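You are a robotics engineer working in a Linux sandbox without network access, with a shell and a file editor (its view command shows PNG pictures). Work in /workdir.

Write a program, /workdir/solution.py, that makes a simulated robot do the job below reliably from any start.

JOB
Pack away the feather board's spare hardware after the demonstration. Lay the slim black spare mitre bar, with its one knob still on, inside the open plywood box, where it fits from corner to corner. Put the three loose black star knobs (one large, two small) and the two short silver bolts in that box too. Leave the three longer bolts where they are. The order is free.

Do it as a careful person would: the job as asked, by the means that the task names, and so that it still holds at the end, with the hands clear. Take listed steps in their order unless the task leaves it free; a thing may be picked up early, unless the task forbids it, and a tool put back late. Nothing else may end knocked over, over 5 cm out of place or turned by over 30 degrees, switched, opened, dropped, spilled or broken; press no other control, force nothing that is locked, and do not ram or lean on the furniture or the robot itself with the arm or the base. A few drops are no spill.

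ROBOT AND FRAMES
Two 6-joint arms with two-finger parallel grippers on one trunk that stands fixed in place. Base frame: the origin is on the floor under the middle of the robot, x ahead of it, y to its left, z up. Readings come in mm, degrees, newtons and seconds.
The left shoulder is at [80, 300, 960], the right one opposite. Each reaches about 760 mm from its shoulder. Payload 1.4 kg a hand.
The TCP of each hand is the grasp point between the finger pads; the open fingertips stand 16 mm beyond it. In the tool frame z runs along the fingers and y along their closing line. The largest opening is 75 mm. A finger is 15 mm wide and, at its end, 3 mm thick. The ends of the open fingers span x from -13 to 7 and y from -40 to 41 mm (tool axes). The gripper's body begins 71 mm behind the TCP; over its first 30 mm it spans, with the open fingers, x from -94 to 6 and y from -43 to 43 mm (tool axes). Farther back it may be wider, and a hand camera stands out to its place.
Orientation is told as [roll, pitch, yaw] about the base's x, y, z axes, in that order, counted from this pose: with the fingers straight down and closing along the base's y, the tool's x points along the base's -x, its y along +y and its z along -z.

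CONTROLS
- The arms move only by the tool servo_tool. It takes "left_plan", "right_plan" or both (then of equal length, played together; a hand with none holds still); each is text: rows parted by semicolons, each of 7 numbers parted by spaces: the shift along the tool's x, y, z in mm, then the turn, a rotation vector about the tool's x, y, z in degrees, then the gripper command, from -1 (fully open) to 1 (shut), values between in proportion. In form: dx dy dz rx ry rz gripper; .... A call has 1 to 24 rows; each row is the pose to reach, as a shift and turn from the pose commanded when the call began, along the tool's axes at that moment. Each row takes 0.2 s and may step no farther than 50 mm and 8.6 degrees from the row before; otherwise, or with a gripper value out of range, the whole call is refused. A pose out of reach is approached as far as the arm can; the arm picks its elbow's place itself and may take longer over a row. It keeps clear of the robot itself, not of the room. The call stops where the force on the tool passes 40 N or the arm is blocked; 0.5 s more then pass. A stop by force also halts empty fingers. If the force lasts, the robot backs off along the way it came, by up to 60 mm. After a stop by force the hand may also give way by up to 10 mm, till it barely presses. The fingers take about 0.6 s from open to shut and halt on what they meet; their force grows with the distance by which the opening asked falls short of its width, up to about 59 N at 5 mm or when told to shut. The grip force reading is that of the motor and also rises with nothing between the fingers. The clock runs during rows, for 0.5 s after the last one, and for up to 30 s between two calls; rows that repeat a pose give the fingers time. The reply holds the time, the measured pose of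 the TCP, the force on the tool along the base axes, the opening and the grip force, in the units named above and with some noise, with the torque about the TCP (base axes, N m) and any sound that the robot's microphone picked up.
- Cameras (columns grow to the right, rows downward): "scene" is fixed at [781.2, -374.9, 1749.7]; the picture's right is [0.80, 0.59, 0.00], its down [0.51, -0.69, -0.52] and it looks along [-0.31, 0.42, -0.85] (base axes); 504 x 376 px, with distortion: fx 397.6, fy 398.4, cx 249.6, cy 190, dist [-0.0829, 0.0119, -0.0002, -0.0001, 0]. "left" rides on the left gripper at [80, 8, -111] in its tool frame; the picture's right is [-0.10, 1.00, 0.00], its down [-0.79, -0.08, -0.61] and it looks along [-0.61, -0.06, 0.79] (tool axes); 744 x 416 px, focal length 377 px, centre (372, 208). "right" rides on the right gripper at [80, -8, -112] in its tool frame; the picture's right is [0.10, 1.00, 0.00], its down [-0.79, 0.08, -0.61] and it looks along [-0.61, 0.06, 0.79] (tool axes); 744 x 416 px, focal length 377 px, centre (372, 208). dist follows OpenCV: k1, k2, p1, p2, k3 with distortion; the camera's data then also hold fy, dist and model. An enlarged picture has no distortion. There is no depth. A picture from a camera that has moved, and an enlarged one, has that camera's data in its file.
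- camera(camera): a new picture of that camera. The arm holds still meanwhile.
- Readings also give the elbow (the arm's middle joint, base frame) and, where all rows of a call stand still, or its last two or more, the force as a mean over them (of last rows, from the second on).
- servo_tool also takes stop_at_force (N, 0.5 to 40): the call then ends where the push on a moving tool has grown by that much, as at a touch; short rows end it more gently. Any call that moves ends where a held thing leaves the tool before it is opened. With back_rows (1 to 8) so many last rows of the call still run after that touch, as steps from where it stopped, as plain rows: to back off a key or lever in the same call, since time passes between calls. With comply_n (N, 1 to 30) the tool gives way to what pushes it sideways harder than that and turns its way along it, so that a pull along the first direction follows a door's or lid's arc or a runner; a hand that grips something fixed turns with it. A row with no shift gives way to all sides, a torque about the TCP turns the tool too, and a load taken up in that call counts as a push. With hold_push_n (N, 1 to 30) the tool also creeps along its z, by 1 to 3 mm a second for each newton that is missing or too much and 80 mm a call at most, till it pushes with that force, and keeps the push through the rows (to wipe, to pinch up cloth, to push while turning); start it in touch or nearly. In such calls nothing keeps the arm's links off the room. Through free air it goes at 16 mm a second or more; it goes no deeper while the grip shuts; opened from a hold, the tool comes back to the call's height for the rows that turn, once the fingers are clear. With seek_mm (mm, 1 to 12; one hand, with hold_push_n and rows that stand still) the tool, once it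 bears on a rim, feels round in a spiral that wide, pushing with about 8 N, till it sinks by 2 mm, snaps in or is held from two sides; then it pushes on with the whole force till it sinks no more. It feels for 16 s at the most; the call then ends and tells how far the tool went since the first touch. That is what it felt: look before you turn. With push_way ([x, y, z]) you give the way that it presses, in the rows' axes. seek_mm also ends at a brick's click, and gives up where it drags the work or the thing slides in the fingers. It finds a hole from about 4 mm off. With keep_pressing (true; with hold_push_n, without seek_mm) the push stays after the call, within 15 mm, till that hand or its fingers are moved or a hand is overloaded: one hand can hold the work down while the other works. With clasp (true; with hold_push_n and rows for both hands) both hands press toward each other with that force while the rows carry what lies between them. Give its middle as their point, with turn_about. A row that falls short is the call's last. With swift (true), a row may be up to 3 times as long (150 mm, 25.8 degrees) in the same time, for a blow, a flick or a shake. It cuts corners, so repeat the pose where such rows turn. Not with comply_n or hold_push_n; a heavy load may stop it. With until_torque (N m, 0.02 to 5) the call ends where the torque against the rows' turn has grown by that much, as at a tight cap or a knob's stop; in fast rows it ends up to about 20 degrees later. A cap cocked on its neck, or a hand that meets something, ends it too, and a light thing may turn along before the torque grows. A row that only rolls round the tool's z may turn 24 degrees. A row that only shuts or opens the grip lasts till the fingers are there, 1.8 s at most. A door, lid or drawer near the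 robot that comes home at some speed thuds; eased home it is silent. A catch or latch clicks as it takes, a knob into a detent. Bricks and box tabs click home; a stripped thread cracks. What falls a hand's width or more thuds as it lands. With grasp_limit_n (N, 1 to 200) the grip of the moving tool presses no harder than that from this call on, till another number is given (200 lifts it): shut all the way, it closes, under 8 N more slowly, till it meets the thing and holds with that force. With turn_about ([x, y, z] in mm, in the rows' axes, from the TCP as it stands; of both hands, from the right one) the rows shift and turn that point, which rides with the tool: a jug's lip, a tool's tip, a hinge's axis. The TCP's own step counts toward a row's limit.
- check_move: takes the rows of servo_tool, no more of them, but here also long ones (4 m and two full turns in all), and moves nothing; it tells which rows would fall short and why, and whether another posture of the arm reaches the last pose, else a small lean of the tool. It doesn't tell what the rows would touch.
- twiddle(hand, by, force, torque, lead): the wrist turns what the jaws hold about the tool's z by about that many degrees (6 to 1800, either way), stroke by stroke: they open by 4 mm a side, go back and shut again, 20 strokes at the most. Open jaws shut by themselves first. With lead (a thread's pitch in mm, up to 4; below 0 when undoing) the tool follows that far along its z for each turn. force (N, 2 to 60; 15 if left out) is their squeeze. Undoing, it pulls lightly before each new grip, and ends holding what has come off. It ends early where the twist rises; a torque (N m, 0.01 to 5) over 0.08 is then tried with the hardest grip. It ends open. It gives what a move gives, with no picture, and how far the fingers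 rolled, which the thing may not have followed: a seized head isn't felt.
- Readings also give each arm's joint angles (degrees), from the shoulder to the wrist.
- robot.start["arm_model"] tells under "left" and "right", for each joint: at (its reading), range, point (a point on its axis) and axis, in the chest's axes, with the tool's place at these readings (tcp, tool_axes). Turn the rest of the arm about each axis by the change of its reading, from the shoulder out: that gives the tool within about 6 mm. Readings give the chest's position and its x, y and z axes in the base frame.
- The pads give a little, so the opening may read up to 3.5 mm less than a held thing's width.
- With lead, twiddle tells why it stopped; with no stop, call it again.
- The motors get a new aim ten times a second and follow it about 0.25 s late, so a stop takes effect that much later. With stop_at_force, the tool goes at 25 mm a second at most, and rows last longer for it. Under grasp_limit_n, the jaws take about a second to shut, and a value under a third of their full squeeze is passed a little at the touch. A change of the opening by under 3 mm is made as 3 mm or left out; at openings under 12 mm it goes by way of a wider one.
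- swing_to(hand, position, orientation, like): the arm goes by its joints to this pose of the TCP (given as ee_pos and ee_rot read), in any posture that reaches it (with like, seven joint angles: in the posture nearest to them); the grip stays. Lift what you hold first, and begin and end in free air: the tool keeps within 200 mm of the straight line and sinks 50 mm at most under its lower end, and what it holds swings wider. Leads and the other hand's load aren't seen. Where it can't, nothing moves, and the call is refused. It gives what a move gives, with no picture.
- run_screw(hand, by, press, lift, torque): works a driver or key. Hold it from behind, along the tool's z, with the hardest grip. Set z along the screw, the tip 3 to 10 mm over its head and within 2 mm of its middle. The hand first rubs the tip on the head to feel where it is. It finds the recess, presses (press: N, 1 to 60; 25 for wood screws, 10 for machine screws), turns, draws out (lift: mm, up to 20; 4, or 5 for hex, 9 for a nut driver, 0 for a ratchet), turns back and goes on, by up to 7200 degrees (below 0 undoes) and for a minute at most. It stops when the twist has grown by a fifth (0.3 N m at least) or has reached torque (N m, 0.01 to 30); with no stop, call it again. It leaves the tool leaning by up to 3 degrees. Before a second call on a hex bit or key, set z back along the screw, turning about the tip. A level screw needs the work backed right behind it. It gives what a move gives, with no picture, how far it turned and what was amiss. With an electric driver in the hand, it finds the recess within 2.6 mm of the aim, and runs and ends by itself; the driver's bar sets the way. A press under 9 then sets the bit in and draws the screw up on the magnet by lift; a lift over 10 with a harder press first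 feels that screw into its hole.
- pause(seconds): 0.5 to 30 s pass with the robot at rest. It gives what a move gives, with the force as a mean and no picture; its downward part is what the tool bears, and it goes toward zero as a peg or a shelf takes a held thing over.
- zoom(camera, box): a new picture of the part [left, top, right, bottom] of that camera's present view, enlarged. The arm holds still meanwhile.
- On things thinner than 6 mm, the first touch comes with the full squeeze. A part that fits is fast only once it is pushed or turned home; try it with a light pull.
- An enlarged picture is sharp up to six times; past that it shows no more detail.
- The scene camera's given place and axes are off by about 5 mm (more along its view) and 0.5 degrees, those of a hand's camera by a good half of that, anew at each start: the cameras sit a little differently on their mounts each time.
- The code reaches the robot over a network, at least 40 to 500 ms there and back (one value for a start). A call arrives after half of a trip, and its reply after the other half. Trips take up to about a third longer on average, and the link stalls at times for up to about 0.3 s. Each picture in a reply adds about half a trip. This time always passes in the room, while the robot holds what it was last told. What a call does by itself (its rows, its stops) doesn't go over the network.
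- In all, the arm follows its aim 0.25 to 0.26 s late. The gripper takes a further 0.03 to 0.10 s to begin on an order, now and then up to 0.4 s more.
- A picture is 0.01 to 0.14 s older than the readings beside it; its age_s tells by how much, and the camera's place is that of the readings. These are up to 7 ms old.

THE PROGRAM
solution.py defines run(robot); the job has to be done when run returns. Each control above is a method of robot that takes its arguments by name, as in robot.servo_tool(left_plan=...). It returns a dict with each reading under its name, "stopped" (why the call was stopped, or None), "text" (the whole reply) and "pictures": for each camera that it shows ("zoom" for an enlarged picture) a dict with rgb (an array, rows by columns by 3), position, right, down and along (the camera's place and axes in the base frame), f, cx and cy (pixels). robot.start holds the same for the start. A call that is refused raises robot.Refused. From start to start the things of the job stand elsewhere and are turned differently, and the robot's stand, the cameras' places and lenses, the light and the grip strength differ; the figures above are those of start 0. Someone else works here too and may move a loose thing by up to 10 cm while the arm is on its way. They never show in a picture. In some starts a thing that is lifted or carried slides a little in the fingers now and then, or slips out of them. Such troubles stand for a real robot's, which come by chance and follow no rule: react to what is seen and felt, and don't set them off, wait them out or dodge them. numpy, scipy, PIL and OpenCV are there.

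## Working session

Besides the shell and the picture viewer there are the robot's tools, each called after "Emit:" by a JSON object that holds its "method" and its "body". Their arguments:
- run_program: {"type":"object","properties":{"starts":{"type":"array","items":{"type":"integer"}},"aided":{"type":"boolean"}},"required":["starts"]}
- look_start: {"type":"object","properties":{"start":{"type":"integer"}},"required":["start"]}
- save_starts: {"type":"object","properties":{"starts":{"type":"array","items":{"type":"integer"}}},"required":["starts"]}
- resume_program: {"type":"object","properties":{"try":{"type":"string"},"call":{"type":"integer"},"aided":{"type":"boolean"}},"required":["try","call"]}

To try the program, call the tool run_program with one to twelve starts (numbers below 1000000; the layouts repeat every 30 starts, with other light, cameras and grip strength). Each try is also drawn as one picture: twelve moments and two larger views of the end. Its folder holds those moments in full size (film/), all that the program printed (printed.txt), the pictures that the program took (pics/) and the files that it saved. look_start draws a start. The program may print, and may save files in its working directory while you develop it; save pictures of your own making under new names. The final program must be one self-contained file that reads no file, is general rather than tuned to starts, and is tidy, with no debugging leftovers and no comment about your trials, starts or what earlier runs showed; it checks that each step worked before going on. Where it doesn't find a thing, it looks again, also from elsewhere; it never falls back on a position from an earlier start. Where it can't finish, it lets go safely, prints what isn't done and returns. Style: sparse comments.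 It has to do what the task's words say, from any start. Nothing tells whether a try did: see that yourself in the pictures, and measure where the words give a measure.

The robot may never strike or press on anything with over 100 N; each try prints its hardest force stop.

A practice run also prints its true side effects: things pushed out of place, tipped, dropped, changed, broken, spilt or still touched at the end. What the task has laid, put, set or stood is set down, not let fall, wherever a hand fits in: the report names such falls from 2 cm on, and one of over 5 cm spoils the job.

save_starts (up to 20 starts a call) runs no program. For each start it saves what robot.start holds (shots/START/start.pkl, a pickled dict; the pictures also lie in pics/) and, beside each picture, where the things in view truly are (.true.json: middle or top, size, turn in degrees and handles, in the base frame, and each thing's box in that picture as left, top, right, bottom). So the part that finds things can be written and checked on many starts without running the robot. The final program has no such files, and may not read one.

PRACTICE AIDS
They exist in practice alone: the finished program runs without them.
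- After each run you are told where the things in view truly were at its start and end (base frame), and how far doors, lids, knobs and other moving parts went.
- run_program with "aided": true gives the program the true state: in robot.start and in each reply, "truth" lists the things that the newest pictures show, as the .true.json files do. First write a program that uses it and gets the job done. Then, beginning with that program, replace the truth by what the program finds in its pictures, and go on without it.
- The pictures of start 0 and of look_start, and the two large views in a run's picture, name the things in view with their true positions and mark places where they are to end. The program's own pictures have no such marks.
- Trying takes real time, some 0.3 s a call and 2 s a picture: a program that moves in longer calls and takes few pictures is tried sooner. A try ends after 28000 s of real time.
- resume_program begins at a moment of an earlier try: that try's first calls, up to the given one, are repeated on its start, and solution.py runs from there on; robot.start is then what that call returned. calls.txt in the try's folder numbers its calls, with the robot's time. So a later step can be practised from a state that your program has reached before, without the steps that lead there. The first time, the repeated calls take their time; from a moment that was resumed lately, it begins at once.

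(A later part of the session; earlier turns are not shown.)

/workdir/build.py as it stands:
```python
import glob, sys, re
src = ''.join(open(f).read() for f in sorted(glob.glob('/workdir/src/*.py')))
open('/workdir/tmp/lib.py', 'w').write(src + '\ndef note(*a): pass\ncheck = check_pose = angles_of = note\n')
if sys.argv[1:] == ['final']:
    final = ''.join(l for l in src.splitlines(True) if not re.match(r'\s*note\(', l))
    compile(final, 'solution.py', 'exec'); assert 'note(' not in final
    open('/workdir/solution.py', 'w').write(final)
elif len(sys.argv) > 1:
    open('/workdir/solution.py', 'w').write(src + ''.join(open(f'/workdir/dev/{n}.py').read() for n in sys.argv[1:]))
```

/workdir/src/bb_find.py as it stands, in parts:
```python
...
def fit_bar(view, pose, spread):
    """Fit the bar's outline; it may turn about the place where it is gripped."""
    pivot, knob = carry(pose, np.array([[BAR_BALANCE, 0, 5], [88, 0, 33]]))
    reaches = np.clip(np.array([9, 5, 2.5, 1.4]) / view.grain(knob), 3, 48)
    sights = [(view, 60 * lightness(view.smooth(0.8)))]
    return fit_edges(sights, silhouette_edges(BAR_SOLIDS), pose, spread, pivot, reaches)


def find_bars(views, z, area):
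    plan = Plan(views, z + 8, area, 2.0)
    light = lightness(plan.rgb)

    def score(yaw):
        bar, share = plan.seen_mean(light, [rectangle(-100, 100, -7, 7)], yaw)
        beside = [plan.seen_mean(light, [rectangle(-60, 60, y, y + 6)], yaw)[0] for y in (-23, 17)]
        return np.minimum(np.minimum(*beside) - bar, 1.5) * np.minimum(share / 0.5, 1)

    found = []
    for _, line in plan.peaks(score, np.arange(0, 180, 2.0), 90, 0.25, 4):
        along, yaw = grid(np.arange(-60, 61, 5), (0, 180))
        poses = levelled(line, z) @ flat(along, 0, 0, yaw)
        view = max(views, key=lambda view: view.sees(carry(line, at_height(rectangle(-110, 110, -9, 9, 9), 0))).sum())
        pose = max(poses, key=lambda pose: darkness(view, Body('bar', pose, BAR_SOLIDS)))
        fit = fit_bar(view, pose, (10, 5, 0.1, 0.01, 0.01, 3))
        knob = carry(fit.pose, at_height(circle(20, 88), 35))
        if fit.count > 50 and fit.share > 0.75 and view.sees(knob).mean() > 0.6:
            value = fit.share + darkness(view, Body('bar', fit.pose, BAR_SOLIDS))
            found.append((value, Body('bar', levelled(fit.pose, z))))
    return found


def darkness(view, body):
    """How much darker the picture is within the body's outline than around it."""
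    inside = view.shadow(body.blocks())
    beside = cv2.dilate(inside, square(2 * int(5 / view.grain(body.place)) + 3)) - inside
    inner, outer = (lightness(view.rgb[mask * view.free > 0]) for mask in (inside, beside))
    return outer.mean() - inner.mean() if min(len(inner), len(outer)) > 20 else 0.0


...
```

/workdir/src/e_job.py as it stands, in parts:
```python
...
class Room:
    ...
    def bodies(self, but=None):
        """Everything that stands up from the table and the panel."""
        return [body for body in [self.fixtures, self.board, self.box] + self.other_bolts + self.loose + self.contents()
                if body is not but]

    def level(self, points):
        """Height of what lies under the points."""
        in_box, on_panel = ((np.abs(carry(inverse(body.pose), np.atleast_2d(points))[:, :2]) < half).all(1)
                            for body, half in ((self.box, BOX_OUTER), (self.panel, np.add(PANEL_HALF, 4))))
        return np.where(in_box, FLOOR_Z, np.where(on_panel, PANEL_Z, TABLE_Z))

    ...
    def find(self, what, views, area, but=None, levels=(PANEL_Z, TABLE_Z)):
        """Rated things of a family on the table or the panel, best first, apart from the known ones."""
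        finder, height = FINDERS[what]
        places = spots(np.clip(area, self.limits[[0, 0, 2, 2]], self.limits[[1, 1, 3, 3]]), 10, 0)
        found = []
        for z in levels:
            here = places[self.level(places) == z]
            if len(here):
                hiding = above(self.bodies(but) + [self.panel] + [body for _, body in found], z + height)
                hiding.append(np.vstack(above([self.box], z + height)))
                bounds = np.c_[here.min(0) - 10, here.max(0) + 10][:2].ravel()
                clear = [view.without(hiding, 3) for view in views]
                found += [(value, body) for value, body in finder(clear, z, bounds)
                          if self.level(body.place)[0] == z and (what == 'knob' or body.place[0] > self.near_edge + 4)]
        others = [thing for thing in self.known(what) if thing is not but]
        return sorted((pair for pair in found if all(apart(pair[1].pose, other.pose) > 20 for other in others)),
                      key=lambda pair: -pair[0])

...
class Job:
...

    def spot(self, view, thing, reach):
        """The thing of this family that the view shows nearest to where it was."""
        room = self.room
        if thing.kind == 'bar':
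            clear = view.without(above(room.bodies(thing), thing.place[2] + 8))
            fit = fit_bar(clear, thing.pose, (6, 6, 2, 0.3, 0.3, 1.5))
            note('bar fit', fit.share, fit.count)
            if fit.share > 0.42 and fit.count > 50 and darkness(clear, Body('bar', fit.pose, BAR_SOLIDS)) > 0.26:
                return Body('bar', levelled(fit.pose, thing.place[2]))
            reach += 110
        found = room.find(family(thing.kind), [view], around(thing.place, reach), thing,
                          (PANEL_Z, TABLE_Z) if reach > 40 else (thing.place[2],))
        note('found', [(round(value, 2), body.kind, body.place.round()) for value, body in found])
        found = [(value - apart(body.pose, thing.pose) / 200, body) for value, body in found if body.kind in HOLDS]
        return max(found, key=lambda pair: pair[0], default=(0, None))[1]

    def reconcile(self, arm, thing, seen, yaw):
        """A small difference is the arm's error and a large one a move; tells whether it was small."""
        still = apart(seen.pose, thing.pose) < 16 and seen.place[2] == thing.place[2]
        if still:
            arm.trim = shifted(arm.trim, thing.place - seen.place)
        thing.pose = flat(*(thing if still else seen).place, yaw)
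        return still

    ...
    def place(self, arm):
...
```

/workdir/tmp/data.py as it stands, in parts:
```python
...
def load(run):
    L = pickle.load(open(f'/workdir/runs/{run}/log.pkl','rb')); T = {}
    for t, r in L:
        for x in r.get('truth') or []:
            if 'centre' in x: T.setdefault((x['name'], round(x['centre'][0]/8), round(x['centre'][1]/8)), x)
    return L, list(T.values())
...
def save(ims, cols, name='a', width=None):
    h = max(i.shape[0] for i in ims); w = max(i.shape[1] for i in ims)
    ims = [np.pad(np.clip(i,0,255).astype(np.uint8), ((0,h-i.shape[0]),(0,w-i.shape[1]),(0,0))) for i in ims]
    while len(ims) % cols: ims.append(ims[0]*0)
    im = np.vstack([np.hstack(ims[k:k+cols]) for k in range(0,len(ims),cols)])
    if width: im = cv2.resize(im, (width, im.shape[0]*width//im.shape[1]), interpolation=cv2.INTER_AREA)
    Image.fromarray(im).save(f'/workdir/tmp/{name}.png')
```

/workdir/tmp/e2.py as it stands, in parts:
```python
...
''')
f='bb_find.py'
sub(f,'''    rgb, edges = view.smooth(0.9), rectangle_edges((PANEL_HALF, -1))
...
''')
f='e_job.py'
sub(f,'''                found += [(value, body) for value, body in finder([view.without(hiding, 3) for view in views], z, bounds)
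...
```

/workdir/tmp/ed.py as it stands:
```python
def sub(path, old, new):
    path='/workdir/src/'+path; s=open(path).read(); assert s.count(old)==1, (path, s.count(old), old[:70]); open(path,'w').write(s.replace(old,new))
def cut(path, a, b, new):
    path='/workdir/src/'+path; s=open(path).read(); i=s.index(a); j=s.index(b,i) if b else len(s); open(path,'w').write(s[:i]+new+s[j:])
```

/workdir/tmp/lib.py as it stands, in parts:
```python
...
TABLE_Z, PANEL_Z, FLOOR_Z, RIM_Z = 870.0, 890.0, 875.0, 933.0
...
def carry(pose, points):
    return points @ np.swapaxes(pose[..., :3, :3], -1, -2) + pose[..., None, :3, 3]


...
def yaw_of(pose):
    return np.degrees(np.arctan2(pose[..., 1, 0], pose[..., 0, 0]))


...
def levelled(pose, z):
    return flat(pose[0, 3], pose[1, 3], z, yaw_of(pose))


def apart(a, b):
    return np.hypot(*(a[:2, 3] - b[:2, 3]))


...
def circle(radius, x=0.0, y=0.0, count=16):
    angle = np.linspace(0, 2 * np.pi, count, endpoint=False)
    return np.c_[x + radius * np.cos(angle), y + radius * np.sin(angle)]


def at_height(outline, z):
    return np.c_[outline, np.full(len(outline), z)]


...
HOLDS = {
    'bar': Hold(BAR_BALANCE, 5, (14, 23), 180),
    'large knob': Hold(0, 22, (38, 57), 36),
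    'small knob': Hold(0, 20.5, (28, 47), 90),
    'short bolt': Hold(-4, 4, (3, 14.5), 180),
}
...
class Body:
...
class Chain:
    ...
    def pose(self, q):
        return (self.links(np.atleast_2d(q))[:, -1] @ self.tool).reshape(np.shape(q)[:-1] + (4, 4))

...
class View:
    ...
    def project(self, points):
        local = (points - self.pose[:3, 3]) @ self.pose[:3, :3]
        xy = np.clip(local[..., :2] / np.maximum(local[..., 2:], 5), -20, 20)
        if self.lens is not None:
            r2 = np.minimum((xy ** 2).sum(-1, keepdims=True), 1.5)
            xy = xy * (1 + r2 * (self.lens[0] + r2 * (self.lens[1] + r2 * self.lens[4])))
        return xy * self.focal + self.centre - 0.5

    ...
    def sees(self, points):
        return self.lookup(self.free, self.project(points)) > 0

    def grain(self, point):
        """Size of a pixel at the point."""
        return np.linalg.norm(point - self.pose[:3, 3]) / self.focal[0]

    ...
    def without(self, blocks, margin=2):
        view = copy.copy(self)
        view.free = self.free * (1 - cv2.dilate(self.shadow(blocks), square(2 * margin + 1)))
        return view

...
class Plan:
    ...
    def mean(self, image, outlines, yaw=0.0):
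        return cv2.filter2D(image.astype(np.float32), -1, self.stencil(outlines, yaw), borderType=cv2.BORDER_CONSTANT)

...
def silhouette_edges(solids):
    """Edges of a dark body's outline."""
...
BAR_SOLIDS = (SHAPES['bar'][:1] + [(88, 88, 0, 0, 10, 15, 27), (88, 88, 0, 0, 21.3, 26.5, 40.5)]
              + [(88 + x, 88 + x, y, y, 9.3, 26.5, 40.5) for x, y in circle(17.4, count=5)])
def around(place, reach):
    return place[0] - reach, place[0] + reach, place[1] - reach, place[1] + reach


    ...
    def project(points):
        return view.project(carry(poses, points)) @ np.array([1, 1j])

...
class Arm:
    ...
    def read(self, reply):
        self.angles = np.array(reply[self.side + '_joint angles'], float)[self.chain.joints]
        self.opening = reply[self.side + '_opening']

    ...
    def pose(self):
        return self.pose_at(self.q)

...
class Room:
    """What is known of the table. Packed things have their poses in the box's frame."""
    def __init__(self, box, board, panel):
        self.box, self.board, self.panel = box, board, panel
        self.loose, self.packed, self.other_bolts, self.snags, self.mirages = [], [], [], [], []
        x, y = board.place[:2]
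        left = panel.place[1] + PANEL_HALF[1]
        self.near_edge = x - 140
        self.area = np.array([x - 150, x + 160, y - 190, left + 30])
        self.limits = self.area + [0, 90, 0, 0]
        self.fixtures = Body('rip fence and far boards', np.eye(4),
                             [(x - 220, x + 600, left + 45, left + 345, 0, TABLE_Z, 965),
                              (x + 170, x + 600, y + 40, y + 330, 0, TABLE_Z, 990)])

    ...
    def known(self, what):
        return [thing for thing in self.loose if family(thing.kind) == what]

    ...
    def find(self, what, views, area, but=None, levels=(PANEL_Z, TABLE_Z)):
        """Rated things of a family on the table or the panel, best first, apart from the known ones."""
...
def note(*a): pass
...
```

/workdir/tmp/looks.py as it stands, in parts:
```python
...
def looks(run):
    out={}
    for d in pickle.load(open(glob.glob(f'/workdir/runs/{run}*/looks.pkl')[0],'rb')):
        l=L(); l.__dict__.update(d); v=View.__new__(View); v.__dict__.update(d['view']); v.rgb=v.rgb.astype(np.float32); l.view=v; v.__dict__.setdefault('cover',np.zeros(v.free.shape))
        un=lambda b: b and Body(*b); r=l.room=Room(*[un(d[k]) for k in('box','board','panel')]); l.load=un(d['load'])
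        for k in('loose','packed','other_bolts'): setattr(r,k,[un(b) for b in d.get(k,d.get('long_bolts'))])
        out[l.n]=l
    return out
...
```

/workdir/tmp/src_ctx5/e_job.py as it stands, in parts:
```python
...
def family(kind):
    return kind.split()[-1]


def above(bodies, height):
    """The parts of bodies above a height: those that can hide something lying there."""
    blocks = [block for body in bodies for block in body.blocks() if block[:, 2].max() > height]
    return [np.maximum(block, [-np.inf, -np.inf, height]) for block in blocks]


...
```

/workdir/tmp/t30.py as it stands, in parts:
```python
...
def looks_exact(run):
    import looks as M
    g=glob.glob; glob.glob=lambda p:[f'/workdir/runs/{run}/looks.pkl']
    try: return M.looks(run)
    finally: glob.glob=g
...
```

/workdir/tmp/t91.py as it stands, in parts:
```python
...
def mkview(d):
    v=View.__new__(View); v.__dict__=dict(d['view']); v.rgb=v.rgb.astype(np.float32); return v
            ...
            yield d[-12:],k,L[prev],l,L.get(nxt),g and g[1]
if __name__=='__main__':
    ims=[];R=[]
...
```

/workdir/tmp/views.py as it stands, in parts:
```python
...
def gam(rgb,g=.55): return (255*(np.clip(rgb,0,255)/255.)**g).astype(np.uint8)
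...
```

```bash
cd /workdir; for d in runs/048_start*; do echo == $d; grep -E "SHOVE|found|bar fit|aim|gripped|TROUBLE" $d/notes.txt | sed -E 's/array//g; s/true yaw.*//; s/  +/ /g' | cut -c1-130 | awk '{printf "%s | ", $0} /gripped/{print ""}' | cut -c1-620; done
```

```text
== runs/048_start229
[20] SHOVE bar [582.3 227.5 890. ] [-55.4 24.2 0. ] | [22] bar fit 0.36 81 | [22] found [] | [24] bar fit 0.44 82 | [30] bar fit 0.36 60 | [30] found [] | [30] TROUBLE the bar has moved | [34] bar fit 0.43 96 | [34] found [(np.float64(1.53), 'bar', ([578., 228., 890.]))] | [36] bar fit 0.78 187 | [40] bar fit 0.81 138 | [40] aim [-5.3 -5.7 0. ] 0.4 [573. 222. 890.] yaw 144 err [-17.4 -5. ]  | [54] gripped 17.4 [ 3.1 0. -0.5 0.1 -1.2 -0.1] | 
[77] SHOVE large knob [570.2 308. 890. ] [14.5 48.7 0. ] | [79] found [(1.2, 'large knob', ([566., 316., 890.]))] | [81] found [(0.76, 'large knob', ([567., 311., 890.]))] | [86] aim [-1.8 -0.5 -2.6] | [94] gripped 50.8 [ 0.9 -1.3 -1.6 0.1 -0. -0. ] | 
[115] SHOVE small knob [484.8 401.8 890. ] [49.3 -4.2 0. ] | [117] found [] | [119] found [(0.73, 'small knob', ([480., 407., 890.]))] | [121] found [(1.4, 'small knob', ([480., 405., 890.]))] | [125] aim [-0.7 -0.1 -0.7] | [132] gripped 35.9 [ 0.5 -0.3 0.2 -0. -0.1 -0. ] | 
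[166] SHOVE small knob [ 503.3 -282.8 870. ] [28.8 31.2 0. ] | [168] found [(1.51, 'small knob', ([ 504., -280., 870.]))] | [170] found [(1.38, 'small knob', ([ 503., -282., 870.]))] | [174] aim [-0.4 2.1 -0.4] | [182] gripped 35.3 [ 0.5 1.3 1.4 0.2 -0.3 0.3] | 
[212] SHOVE short bolt [455.6 200.4 890. ] [-5. 65.6 0. ] | [214] found [] | [216] found [(0.5, 'short bolt', ([445., 206., 890.]))] | [218] found [(0.71, 'short bolt', ([449., 203., 890.]))] | [222] found [(0.71, 'short bolt', ([443., 204., 890.]))] | [222] aim [-2. -2. 0.] 0.0 [443. 204. 890.] yaw 105 err [-19. 1.]  | [233] gripped 4.6 [-0.5 -0.3 -0.7 -0.4 -0.5 -0.2] | 
[267] SHOVE short bolt [ 443.6 -122.8 870. ] [ 52.5 -47.2 0. ] | [269] found [] | [271] found [(0.48, 'short bolt', ([ 444., -117., 870.]))] | [273] found [(0.64, 'short bolt', ([ 449., -116., 870.]))] | [277] found [] | [286] gripped 4.6 [ 2.1 2.2 -0.9 0.3 -0. -0. ] | 
== runs/048_start236
[20] SHOVE bar [573.3 230.3 890. ] [-34.1 41.5 0. ] | [22] bar fit 0.09 20 | [22] found [(np.float64(1.63), 'bar', ([572., 230., 890.]))] | [24] bar fit 0.91 212 | [28] bar fit 0.81 158 | [28] aim [-4.5 -4.1 0. ] 0.66 [568. 225. 890.] yaw 144 err [-21.1 -1.5]  | [38] gripped 17.5 [-0.2 -2.2 -0.7 0. -0.7 -0.3] | 
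[58] SHOVE large knob [561.7 310.1 890. ] [-56.9 -48.4 0. ] | [60] found [] | [62] found [(0.82, 'large knob', ([561., 310., 890.])), (0.55, 'large knob', ([399., 97., 870.]))] | [64] found [(0.54, 'large knob', ([563., 309., 890.]))] | [68] aim [-0.1 -3.3 1. ] | [77] gripped 51.7 [-1.1 -0.5 0.5 0.1 0.3 0.1] | 
[96] SHOVE small knob [433.2 396.1 890. ] [ 92.6 -18.5 0. ] | [98] found [] | [100] found [(0.58, 'small knob', ([432., 394., 890.]))] | [102] found [(1.49, 'small knob', ([434., 396., 890.]))] | [106] aim [-0.7 -4. 0.9] | [114] gripped 36.1 [-1.3 -0.6 -0.9 0.1 0.1 -0.1] | 
[146] SHOVE small knob [ 480.6 -258.7 870. ] [51.7 80. 0. ] | [148] found [] | [150] found [(1.45, 'small knob', ([ 480., -262., 870.])), (0.53, 'large knob', ([399., -21., 870.]))] | [152] found [(1.26, 'small knob', ([ 479., -262., 870.]))] | [156] aim [-0.9 2.2 -0.7] | [164] gripped 36.5 [ 1.9 0.5 1.8 0.2 -0.5 0. ] | 
[191] SHOVE short bolt [443.6 207.8 890. ] [22.7 49.6 0. ] | [193] found [] | [195] found [(0.56, 'short bolt', ([445., 204., 890.]))] | [197] found [(0.67, 'short bolt', ([447., 201., 890.]))] | [201] found [(0.75, 'short bolt', ([445., 201., 890.]))] | [201] aim [ 0. -3. 0.] 3.0 [445. 201. 890.] yaw 96 err [-17.4 -2.2]  | [211] gripped 4.6 [-7.2 -0.9 -1.4 -0.3 0.9 0.2] | 
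[238] SHOVE short bolt [ 432. -119.8 870. ] [ 28.1 -42.3 0. ] | [240] found [] | [242] found [(0.51, 'short bolt', ([ 431., -120., 870.]))] | [244] found [(0.71, 'short bolt', ([ 435., -110., 870.]))] | [248] found [(0.89, 'short bolt', ([ 429., -122., 870.]))] | [248] aim [-2. -2. 0.] -6.0 [ 429. -122. 870.] yaw -99 err [-23.2 -3.8]  | [258] gripped 4.6 [-4.1 -0.6 -2. 0.3 0.7 0.1] | 
== runs/048_start237
[22] SHOVE bar [628.4 175.4 890. ] [-34.3 36. 0. ] | [24] bar fit 0.33 74 | [24] found [] | [26] bar fit 0.38 76 | [26] found [] | [28] bar fit 0.37 88 | [28] found [] | [30] bar fit 0.39 81 | [30] found [] | [32] bar fit 0.23 44 | [32] found [] | [34] bar fit 0.24 40 | [34] found [(np.float64(1.32), 'bar', ([618., 179., 890.]))] | [36] bar fit 0.74 150 | [40] bar fit 0.5 70 | [40] aim [-5.8 -1.7 0. ] 0.24 [613. 178. 890.] yaw 145 err [-26.4 0.6]  | [50] gripped 17.5 [ 2.3 -0.2 -0.6 -0.4 -1.3 -0.1] | 
[73] SHOVE large knob [616.4 255.3 890. ] [-16.4 -42.6 0. ] | [75] found [] | [77] found [(1.17, 'large knob', ([610., 256., 890.])), (0.54, 'small knob', ([462., 45., 870.]))] | [79] found [(1.19, 'large knob', ([615., 251., 890.]))] | [83] aim [-1.4 3.1 -2.4] | [92] gripped 51.7 [ 0.7 0. -0.1 0.1 0.1 -0.1] | 
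[113] SHOVE small knob [529.8 360.2 890. ] [-13. -46. 0.] | [115] found [] | [117] found [(1.2, 'small knob', ([522., 359., 890.]))] | [119] found [(1.46, 'small knob', ([528., 355., 890.]))] | [124] aim [-1.6 2. -1.9] | [131] gripped 35.7 [-0.4 0.6 0.8 0.1 0. 0.1] | 
[164] SHOVE small knob [ 534.7 -345.6 870. ] [ -2.7 -92.9 0. ] | [166] found [] | [168] found [(1.24, 'small knob', ([ 524., -343., 870.]))] | [170] found [(1.37, 'small knob', ([ 535., -340., 870.]))] | [174] aim [-1.4 -4.1 -1.1] | [181] gripped 35.3 [-0. 0. -1.2 -0. 0.1 0. ] | 
[212] SHOVE short bolt [501. 149. 890.] [20.1 67. 0. ] | [214] found [] | [216] found [(0.56, 'short bolt', ([497., 151., 890.]))] | [218] found [(0.66, 'short bolt', ([501., 150., 890.]))] | [223] found [(0.7, 'short bolt', ([494., 149., 890.]))] | [223] aim [-3. -1.8 0. ] 15.0 [494. 149. 890.] yaw 105 err [-18. -4.2]  | [231] gripped 4.6 [ 0.7 -2. -1.8 -0.3 -0.6 0.3] | 
[263] SHOVE short bolt [ 483.6 -168.8 870. ] [ 11.5 -64.2 0. ] | [265] found [] | [267] found [(0.62, 'short bolt', ([ 483., -174., 870.]))] | [269] found [(0.68, 'short bolt', ([ 494., -163., 870.]))] | [273] found [(0.8, 'short bolt', ([ 484., -173., 870.]))] | [273] aim [0.4 1.2 0. ] 0.0 [ 484. -173. 870.] yaw -93 err [-18.2 -4.8]  | [282] gripped 4.6 [-2.1 -0.1 -1.2 0. 0.2 0.1] | 
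== runs/048_start238
[20] SHOVE bar [549.4 181.4 890. ] [-43.4 28.4 0. ] | [22] bar fit 0.33 72 | [22] found [(np.float64(1.54), 'bar', ([543., 183., 890.]))] | [24] bar fit 0.9 196 | [28] bar fit 0.84 155 | [28] aim [-7.6 -6.3 0. ] 0.24 [535. 177. 890.] yaw 144 err [-4. 0.1]  | [39] gripped 17.5 [-0.4 -0.1 -1.2 -0.2 -0.2 0. ] | 
[61] SHOVE large knob [538.3 262.5 890. ] [-35. 24.9 0. ] | [63] found [(1.24, 'small knob', ([533., 264., 890.]))] | [65] found [(0.56, 'large knob', ([530., 265., 890.]))] | [69] aim [-0.9 -2.1 -0.2] | [76] gripped 50.8 [ 0.2 -0.4 -0. 0. 0. -0. ] | 
[96] SHOVE small knob [515.7 346.8 890. ] [ 22.2 -49.4 0. ] | [98] found [] | [100] found [(0.54, 'small knob', ([506., 348., 890.]))] | [102] found [(0.81, 'small knob', ([505., 350., 890.]))] | [106] aim [-0.4 -1. -1.3] | [113] gripped 35.7 [ 0.8 -0.1 0.2 -0.1 -0.4 0.1] | 
[145] SHOVE small knob [ 456. -262.9 870. ] [-20.3 49.9 0. ] | [147] found [] | [149] found [(1.35, 'small knob', ([ 456., -264., 870.]))] | [151] found [(1.48, 'small knob', ([ 456., -265., 870.]))] | [155] aim [-1.2 2.3 -0.6] | [162] gripped 35.3 [ 0.2 0.2 -1.2 -0.1 0.1 0. ] | 
[188] SHOVE short bolt [423. 157.4 890. ] [-5.8 92.9 0. ] | [190] found [] | [192] found [(0.65, 'long bolt', ([400., 386., 890.])), (0.62, 'short bolt', ([413., 157., 890.]))] | [194] found [(0.66, 'short bolt', ([419., 155., 890.]))] | [198] found [(0.72, 'short bolt', ([411., 154., 890.]))] | [198] aim [-1.6 -3. 0. ] 3.0 [411. 154. 890.] yaw 93 err [-0.6 1.3]  | [207] gripped 4.5 [-0.6 -0.4 -1.5 0.2 -0.3 -0.2] | 
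[234] SHOVE short bolt [ 406.8 -165.8 870. ] [ 41.8 -86.1 0. ] | [236] found [] | [238] found [(0.65, 'short bolt', ([ 407., -167., 870.]))] | [240] found [(0.62, 'short bolt', ([ 404., -167., 870.]))] | [245] found [] | [254] gripped 4.5 [ 0.9 0.5 -1.3 0.1 0.1 0.1] | 
```

```bash
cd /workdir/tmp; cat > t92.py <<'E'
from data import *
from views import gam
import lib
from t91 import mkview
def room_of(l):
    r=Room(Body(*l['box']),Body(*l['board']),Body(*l['panel'])); r.loose=[Body(*b) for b in l['loose']]; r.other_bolts=[Body(*b) for b in l['other_bolts']]; r.packed=[Body(*b) for b in l['packed']]; return r
if __name__=='__main__':
  ims=[]; fb=lib.fit_bar
  def spy(view,pose,spread):
    f=fb(view,pose,spread); print('     fit',f.pose[:3,3].round(),round(yaw_of(f.pose)),round(f.share,2),f.count,view.sees(carry(f.pose, at_height(circle(20, 88), 35))).mean()); last.append((view,f)); return f
  lib.fit_bar=spy
  for run,ns in (('048_start237',(24,26,28,30,32,34)),('048_start229',(22,24,30))):
    L={l['n']:l for l in pickle.load(open(f'/workdir/runs/{run}/looks.pkl','rb'))}
    for n in ns:
        l=L[n]; v=mkview(l); r=room_of(l); t=r.known('bar')[0]; last=[]; print(run,n)
        f=r.find('bar',[v],around(t.place,200),t)
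        im=gam(v.rgb,.7).copy()
        if last: im*=(.55+.45*last[0][0].free)[...,None]
        for vv,fit in last[:1]:
            for q in v.project(carry(fit.pose,silhouette_edges(BAR_SOLIDS)(v,fit.pose)[0])): cv2.circle(im,tuple(np.rint(q).astype(int)),1,(0,255,0))
        ims.append(im[::-1,::-1])
  save(ims,3,width=1800)
E
python3 t92.py
```

```text
048_start237 24
     fit [625. 175. 890.] 145 0.73 134 1.0
     fit [478. 282. 890.] -36 0.21 28 1.0
     fit [663. 149. 890.] -35 0.69 101 0.1875
     fit [502. 155. 890.] 57 0.16 36 1.0
     fit [563. 175. 870.] -88 0.14 10 0.625
     fit [699. 102. 870.] -165 0.25 13 0.25
     fit [455. 174. 870.] -78 0.15 11 0.75Traceback (most recent call last):
  File "/workdir/tmp/t92.py", line 18, in <module>
    if last: im*=(.55+.45*last[0][0].free)[...,None]
             ^^^^^^^^^^^^^^^^^^^^^^^^^^^^^^^^^^^^^^^
numpy._core._exceptions._UFuncOutputCastingError: Cannot cast ufunc 'multiply' output from dtype('float64') to dtype('uint8') with casting rule 'same_kind'
```

View /workdir/tmp/a.png

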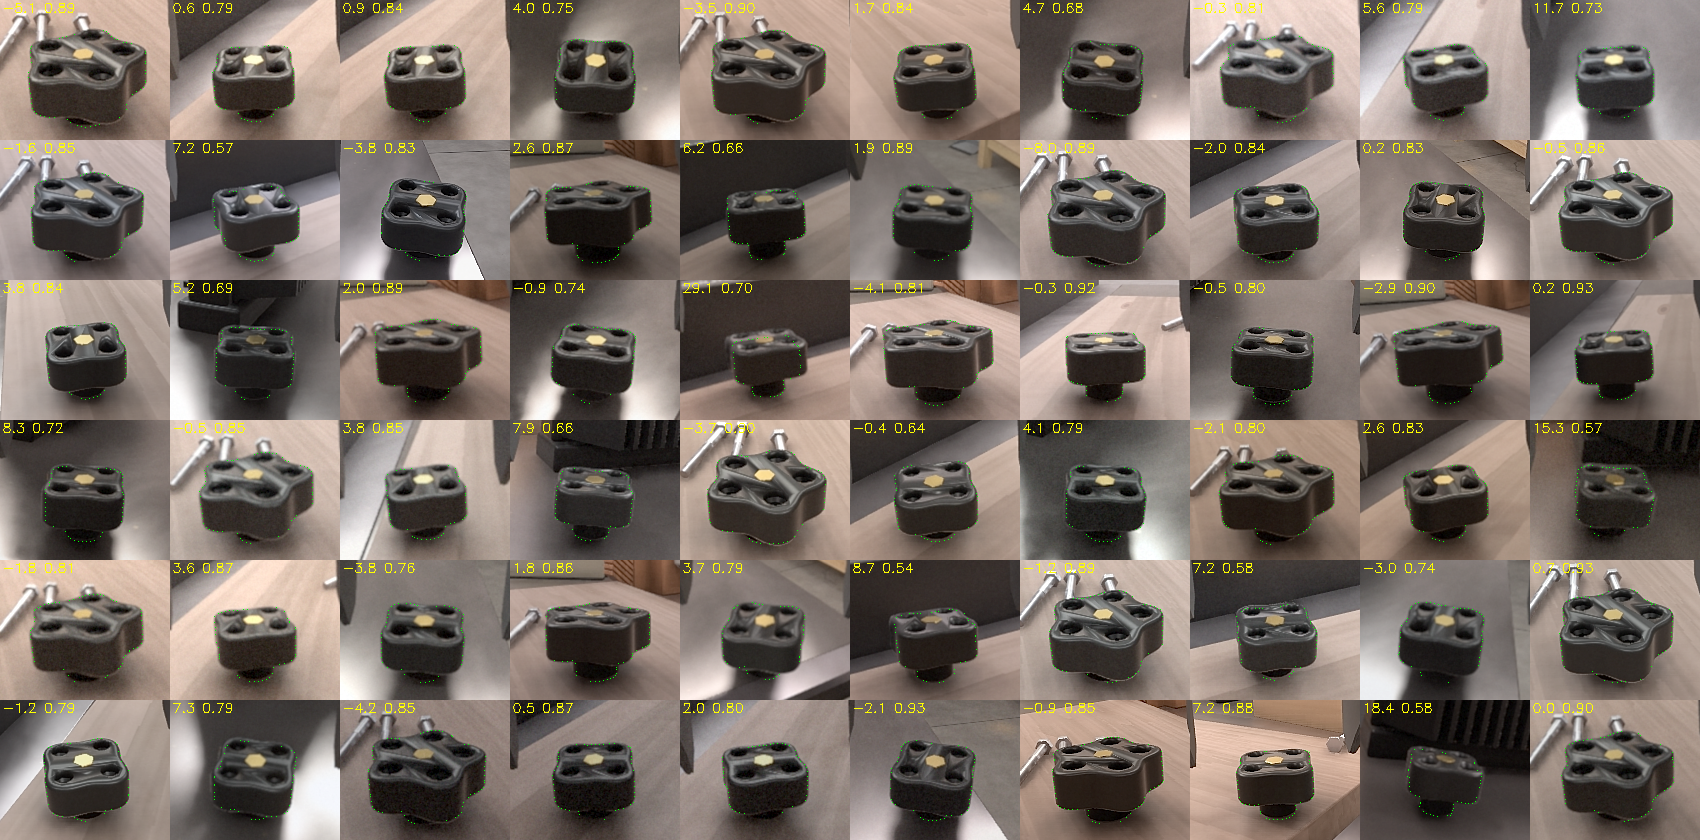

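```bash
cd /workdir/tmp; sed -i 's/im=gam(v.rgb,.7).copy()$/im=gam(v.rgb,.7).astype(np.float32)/; s/f=fb(view,pose,spread); print(/f=fb(view,pose,spread); f.share>.45 and print(/' t92.py; python3 t92.py; grep -h "bar fit" ../runs/03[5-9]*/notes.txt ../runs/04[0-7]*/notes.txt | awk '{a[NR%2]=a[NR%2]" "$4} END{print a[1]; print a[0]}'
```

```text
048_start237 24
     fit [625. 175. 890.] 145 0.73 134 1.0
     fit [663. 149. 890.] -35 0.69 101 0.1875
048_start237 26
     fit [624. 174. 890.] 144 0.66 103 0.875
     fit [663. 145. 890.] -36 0.46 63 0.25
     fit [566.  71. 870.] -178 0.59 68 0.4375
048_start237 28
     fit [627. 172. 890.] 144 0.64 133 0.8125
048_start237 30
     fit [626. 174. 890.] 144 0.63 103 0.75
048_start237 32
048_start237 34
     fit [618. 179. 890.] 145 0.77 119 1.0
048_start229 22
     fit [578. 231. 890.] 145 0.66 124 0.8125
     fit [586. 226. 890.] -36 0.46 85 0.9375
     fit [523. 114. 870.] 180 0.67 102 0.5625
048_start229 24
     fit [579. 232. 890.] 144 0.76 107 0.75
     fit [436. 111. 870.] -179 0.58 85 0.0
     fit [529. 112. 870.] 178 0.59 67 0.5625
048_start229 30
 0.91 0.95 0.86 0.93 0.85 0.95 0.92 0.92 0.94 0.95 0.82 0.93 0.92 0.94 0.92 0.87 0.95 0.89 0.96 0.92 0.97 0.95 0.96 0.91 0.94 0.95 0.87 0.98
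 0.76 0.81 0.75 0.78 0.57 0.76 0.71 0.48 0.65 0.52 0.74 0.8 0.85 0.77 0.75 0.61 0.81 0.74 0.95 0.86 0.78 0.77 0.8 0.78 0.77 0.83 0.81 0.86
```

```bash
cd /workdir/tmp; python3 - <<'E'
from ed import *
cut('e_job.py',"    def spot(self","    def reconcile",'''    def spot(self, view, thing, reach):
        """The thing of this family that the view shows nearest to where it was."""
        room, found = self.room, []
        if thing.kind == 'bar':
            clear = view.without(above(room.bodies(thing), thing.place[2] + 8))
            fit = fit_bar(clear, thing.pose, (6, 6, 2, 0.3, 0.3, 1.5))
            dark, reach = darkness(clear, Body('bar', fit.pose, BAR_SOLIDS)), reach + 110
            note('bar fit', fit.share, fit.count, dark)
            if fit.share > 0.42 and fit.count > 50 and dark > 0.26:
                found.append((fit.share + dark + 0.1, Body('bar', levelled(fit.pose, thing.place[2]))))
                if fit.share > 0.7:
                    return found[0][1]
        found += room.find(family(thing.kind), [view], around(thing.place, reach), thing,
                           (PANEL_Z, TABLE_Z) if reach > 40 else (thing.place[2],))
        note('found', [(round(value, 2), body.kind, body.place.round()) for value, body in found])
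        found = [(value - apart(body.pose, thing.pose) / 200, body) for value, body in found if body.kind in HOLDS]
        return max(found, key=lambda pair: pair[0], default=(0, None))[1]

''')
sub('bb_find.py',"        if fit.count > 50 and fit.share > 0.75 and view.sees(knob).mean() > 0.6:",
"        near = view.grain(knob[0]) < 1.3\n        if fit.count > 50 and fit.share > (0.6 if near else 0.75) and view.sees(knob).mean() > 0.6:")
sub('e_job.py',"""                found += [(value, body) for value, body in finder(clear, z, bounds)
                          if self.level(body.place)[0] == z and (what == 'knob' or body.place[0] > self.near_edge + 4)]
""","""                found += [(value, body) for value, body in finder(clear, z, bounds)
                          if self.level(body.place)[0] == z and body.place[0] > edge]
""")
sub('e_job.py',"""        found = []
        for z in levels:""","""        found, edge = [], self.near_edge + (-12 if what == 'knob' else 4)
        for z in levels:""")
E
cd ..; python3 build.py; cd tmp; cat > t93.py <<'E'
from t92 import *
import re,time,types
for f in sorted(glob.glob('/workdir/runs/0[34]*/looks.pkl')):
    d=f[:-10]
    if int(d.split('/')[-1][:3])<35: continue
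    N=open(d+'/notes.txt').read(); L={l['n']:l for l in pickle.load(open(f,'rb'))}; out=[]
    for m in re.finditer(r'\[(\d+)\] bar fit ([\d.]+)',N):
        if float(m[2])>.7: continue
        l=L[int(m[1])]; v=mkview(l); r=room_of(l); t=r.known('bar')[0]; j=types.SimpleNamespace(room=r)
        aim=l['opening']<70
        s=Job.spot(j,v,t,25 if aim else 35 if l['pose'][2,3]<1090 else 160)
        out.append(f"{m[1]}{'a' if aim else ''} {m[2]} "+(f'{(s.place-t.place)[:2].round()} {yaw_of(s.pose):.0f}' if s else '-'))
    if out: print(d[-12:],' | '.join(out))
E
python3 t93.py; python3 - <<'E'
import glob,json
import numpy as np
m=[]
for f in glob.glob('/workdir/shots/*/pics/*scene*.true.json'):
    T=json.load(open(f)); T=T if isinstance(T,list) else T.get('things',T)
    b=[t['centre'][0] for t in T if t['name']=='walnut panel']
    k=[t['centre'][0] for t in T if t['name']=='small four-lobed knob']
    if b and k: m.append(min(k)-(b[0]-57))
print(np.sort(np.round(m))[:8])
E
```

```text
038_start214 29a 0.57 [-2. -6.] 144
038_start218 28a 0.48 [-6. -5.] 144
038_start219 29a 0.65 [-1. -3.] 145
038_start220 29a 0.52 [-3. -2.] 145
040_start228 29a 0.61 [-2. -4.] 145
048_start229 22 0.36 [ 51. -21.] 145 | 24 0.44 [ 52. -20.] 144 | 30a 0.36 - | 34 0.43 [ 51. -24.] 144
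048_start236 22 0.09 [ 33. -42.] 144
048_start237 24 0.33 [ 31. -36.] 145 | 26 0.38 [ 30. -37.] 144 | 28 0.37 [ 33. -39.] 144 | 30 0.39 [ 32. -37.] 144 | 32 0.23 - | 34 0.24 [ 24. -32.] 145 | 40a 0.5 [-6. -2.] 145
048_start238 22 0.33 [ 37. -26.] 144
[-139. -126. -122. -122. -119. -119. -117. -112.]
```

```bash
cd /workdir; sed -i "s/(-12 if what == 'knob' else 4)/(-14 if what == 'knob' else 4)/" src/e_job.py; python3 build.py final; python3 tmp/lint.py; cp solution.py tmp/final_v4.py; grep -n "^import\|^from\|traceback\|check(\|angles_of" solution.py
```

```text
undefined set()
unused globals []
long lines 0 lines 1970
5:import copy
6:from collections import namedtuple
8:import cv2
9:import numpy as np
10:from scipy.ndimage import map_coordinates
11:from scipy.optimize import least_squares
12:from scipy.spatial.transform import Rotation
```

Emit:
{"method": "run_program", "body": {"starts": [113]}}

```text
start 113: the program ran to its end; ended at 374 s after 268 calls; force stops 0; side effects: none; picture: runs/049_start113/film.png
truly, at the start (base frame, mm): spare mitre bar middle [589.0, 177.0, 918.0], turned 144.0 degrees; plywood box top [510.0, -20.0, 875.0], turned 90.0 degrees; large star knob middle [577.0, 260.0, 905.0], turned 110.0 degrees; plywood box middle [510.0, -20.0, 901.0], turned 90.0 degrees; small four-lobed knob middle [572.0, -339.0, 883.0], turned -78.0 degrees; small four-lobed knob middle [487.0, 346.0, 903.0], turned 71.0 degrees; short hex bolt middle [462.0, 153.0, 894.0], turned 179.0 degrees; short hex bolt middle [452.0, -168.0, 874.0], turned -180.0 degrees; threaded star knob middle [518.0, 228.0, 918.0], turned 144.0 degrees; tall board far knob middle [570.0, -177.0, 1013.0], turned to 0.0 degrees (shut 0.0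, open 270.0); tall board comb middle [696.0, -212.0, 939.0], slid to 0.0 (shut 0.0, open 9.0); tall board side knob middle [675.0, -154.0, 930.0], turned to 0.0 degrees (shut 0.0, open 270.0); walnut panel middle [627.0, 258.0, 880.0], turned 88.0 degrees; tall black feather board middle [697.0, -177.0, 944.0], turned -180.0 degrees; hold-down arm middle [672.0, -179.0, 1041.0], turned to -0.0 degrees (shut 0.0, open 60.0); hex bolt middle [635.0, 233.0, 894.0], turned -94.0 degrees
truly, at the end (base frame, mm): spare mitre bar middle [513.0, -22.0, 903.0], turned 127.0 degrees; plywood box top [510.0, -20.0, 875.0], turned 90.0 degrees; large star knob middle [547.0, 14.0, 890.0], turned 127.0 degrees; plywood box middle [510.0, -20.0, 901.0], turned 90.0 degrees; small four-lobed knob middle [467.0, -15.0, 888.0], turned -34.0 degrees; small four-lobed knob middle [490.0, -71.0, 888.0], turned 40.0 degrees; short hex bolt middle [566.0, -39.0, 880.0], turned 62.0 degrees; short hex bolt middle [510.0, 64.0, 880.0], turned -80.0 degrees; fence lock lever middle [277.0, 488.0, 772.0], turned to -0.0 degrees (shut 0.0, open 70.0); tall board far knob middle [570.0, -177.0, 1013.0], turned to 0.0 degrees (shut 0.0, open 270.0); plywood board middle [594.0, 603.0, 879.0], turned 90.0 degrees
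truly, parts that move: tall board far knob turns from 0 (shut) to 270 (open) degrees: 0 at the start, 0 to 0 on the way, 0 at the end; tall board comb slides from 0 (shut) to 9 (open) mm: 0 at the start, 0 to 0 on the way, 0 at the end; tall board side knob turns from 0 (shut) to 270 (open) degrees: 0 at the start, 0 to 0 on the way, 0 at the end; hold-down arm turns from 0 (shut) to 60 (open) degrees: -0 at the start, -0 to -0 on the way, -0 at the end; tall board near knob turns from 0 (shut) to 270 (open) degrees: 0 at the start, 0 to 0 on the way, 0 at the end; fence lock lever turns from 0 (shut) to 70 (open) degrees: -0 at the start, -0 to -0 on the way, -0 at the end; small board magnet knob turns from 0 (shut) to 180 (open) degrees: -0 at the start, -0 to -0 on the way, -0 at the end; rip fence slides from -90 (shut) to 360 (open) mm: 0 at the start, 0 to 0 on the way, 0 at the end
The bar, three knobs and two short bolts are in the box.
```

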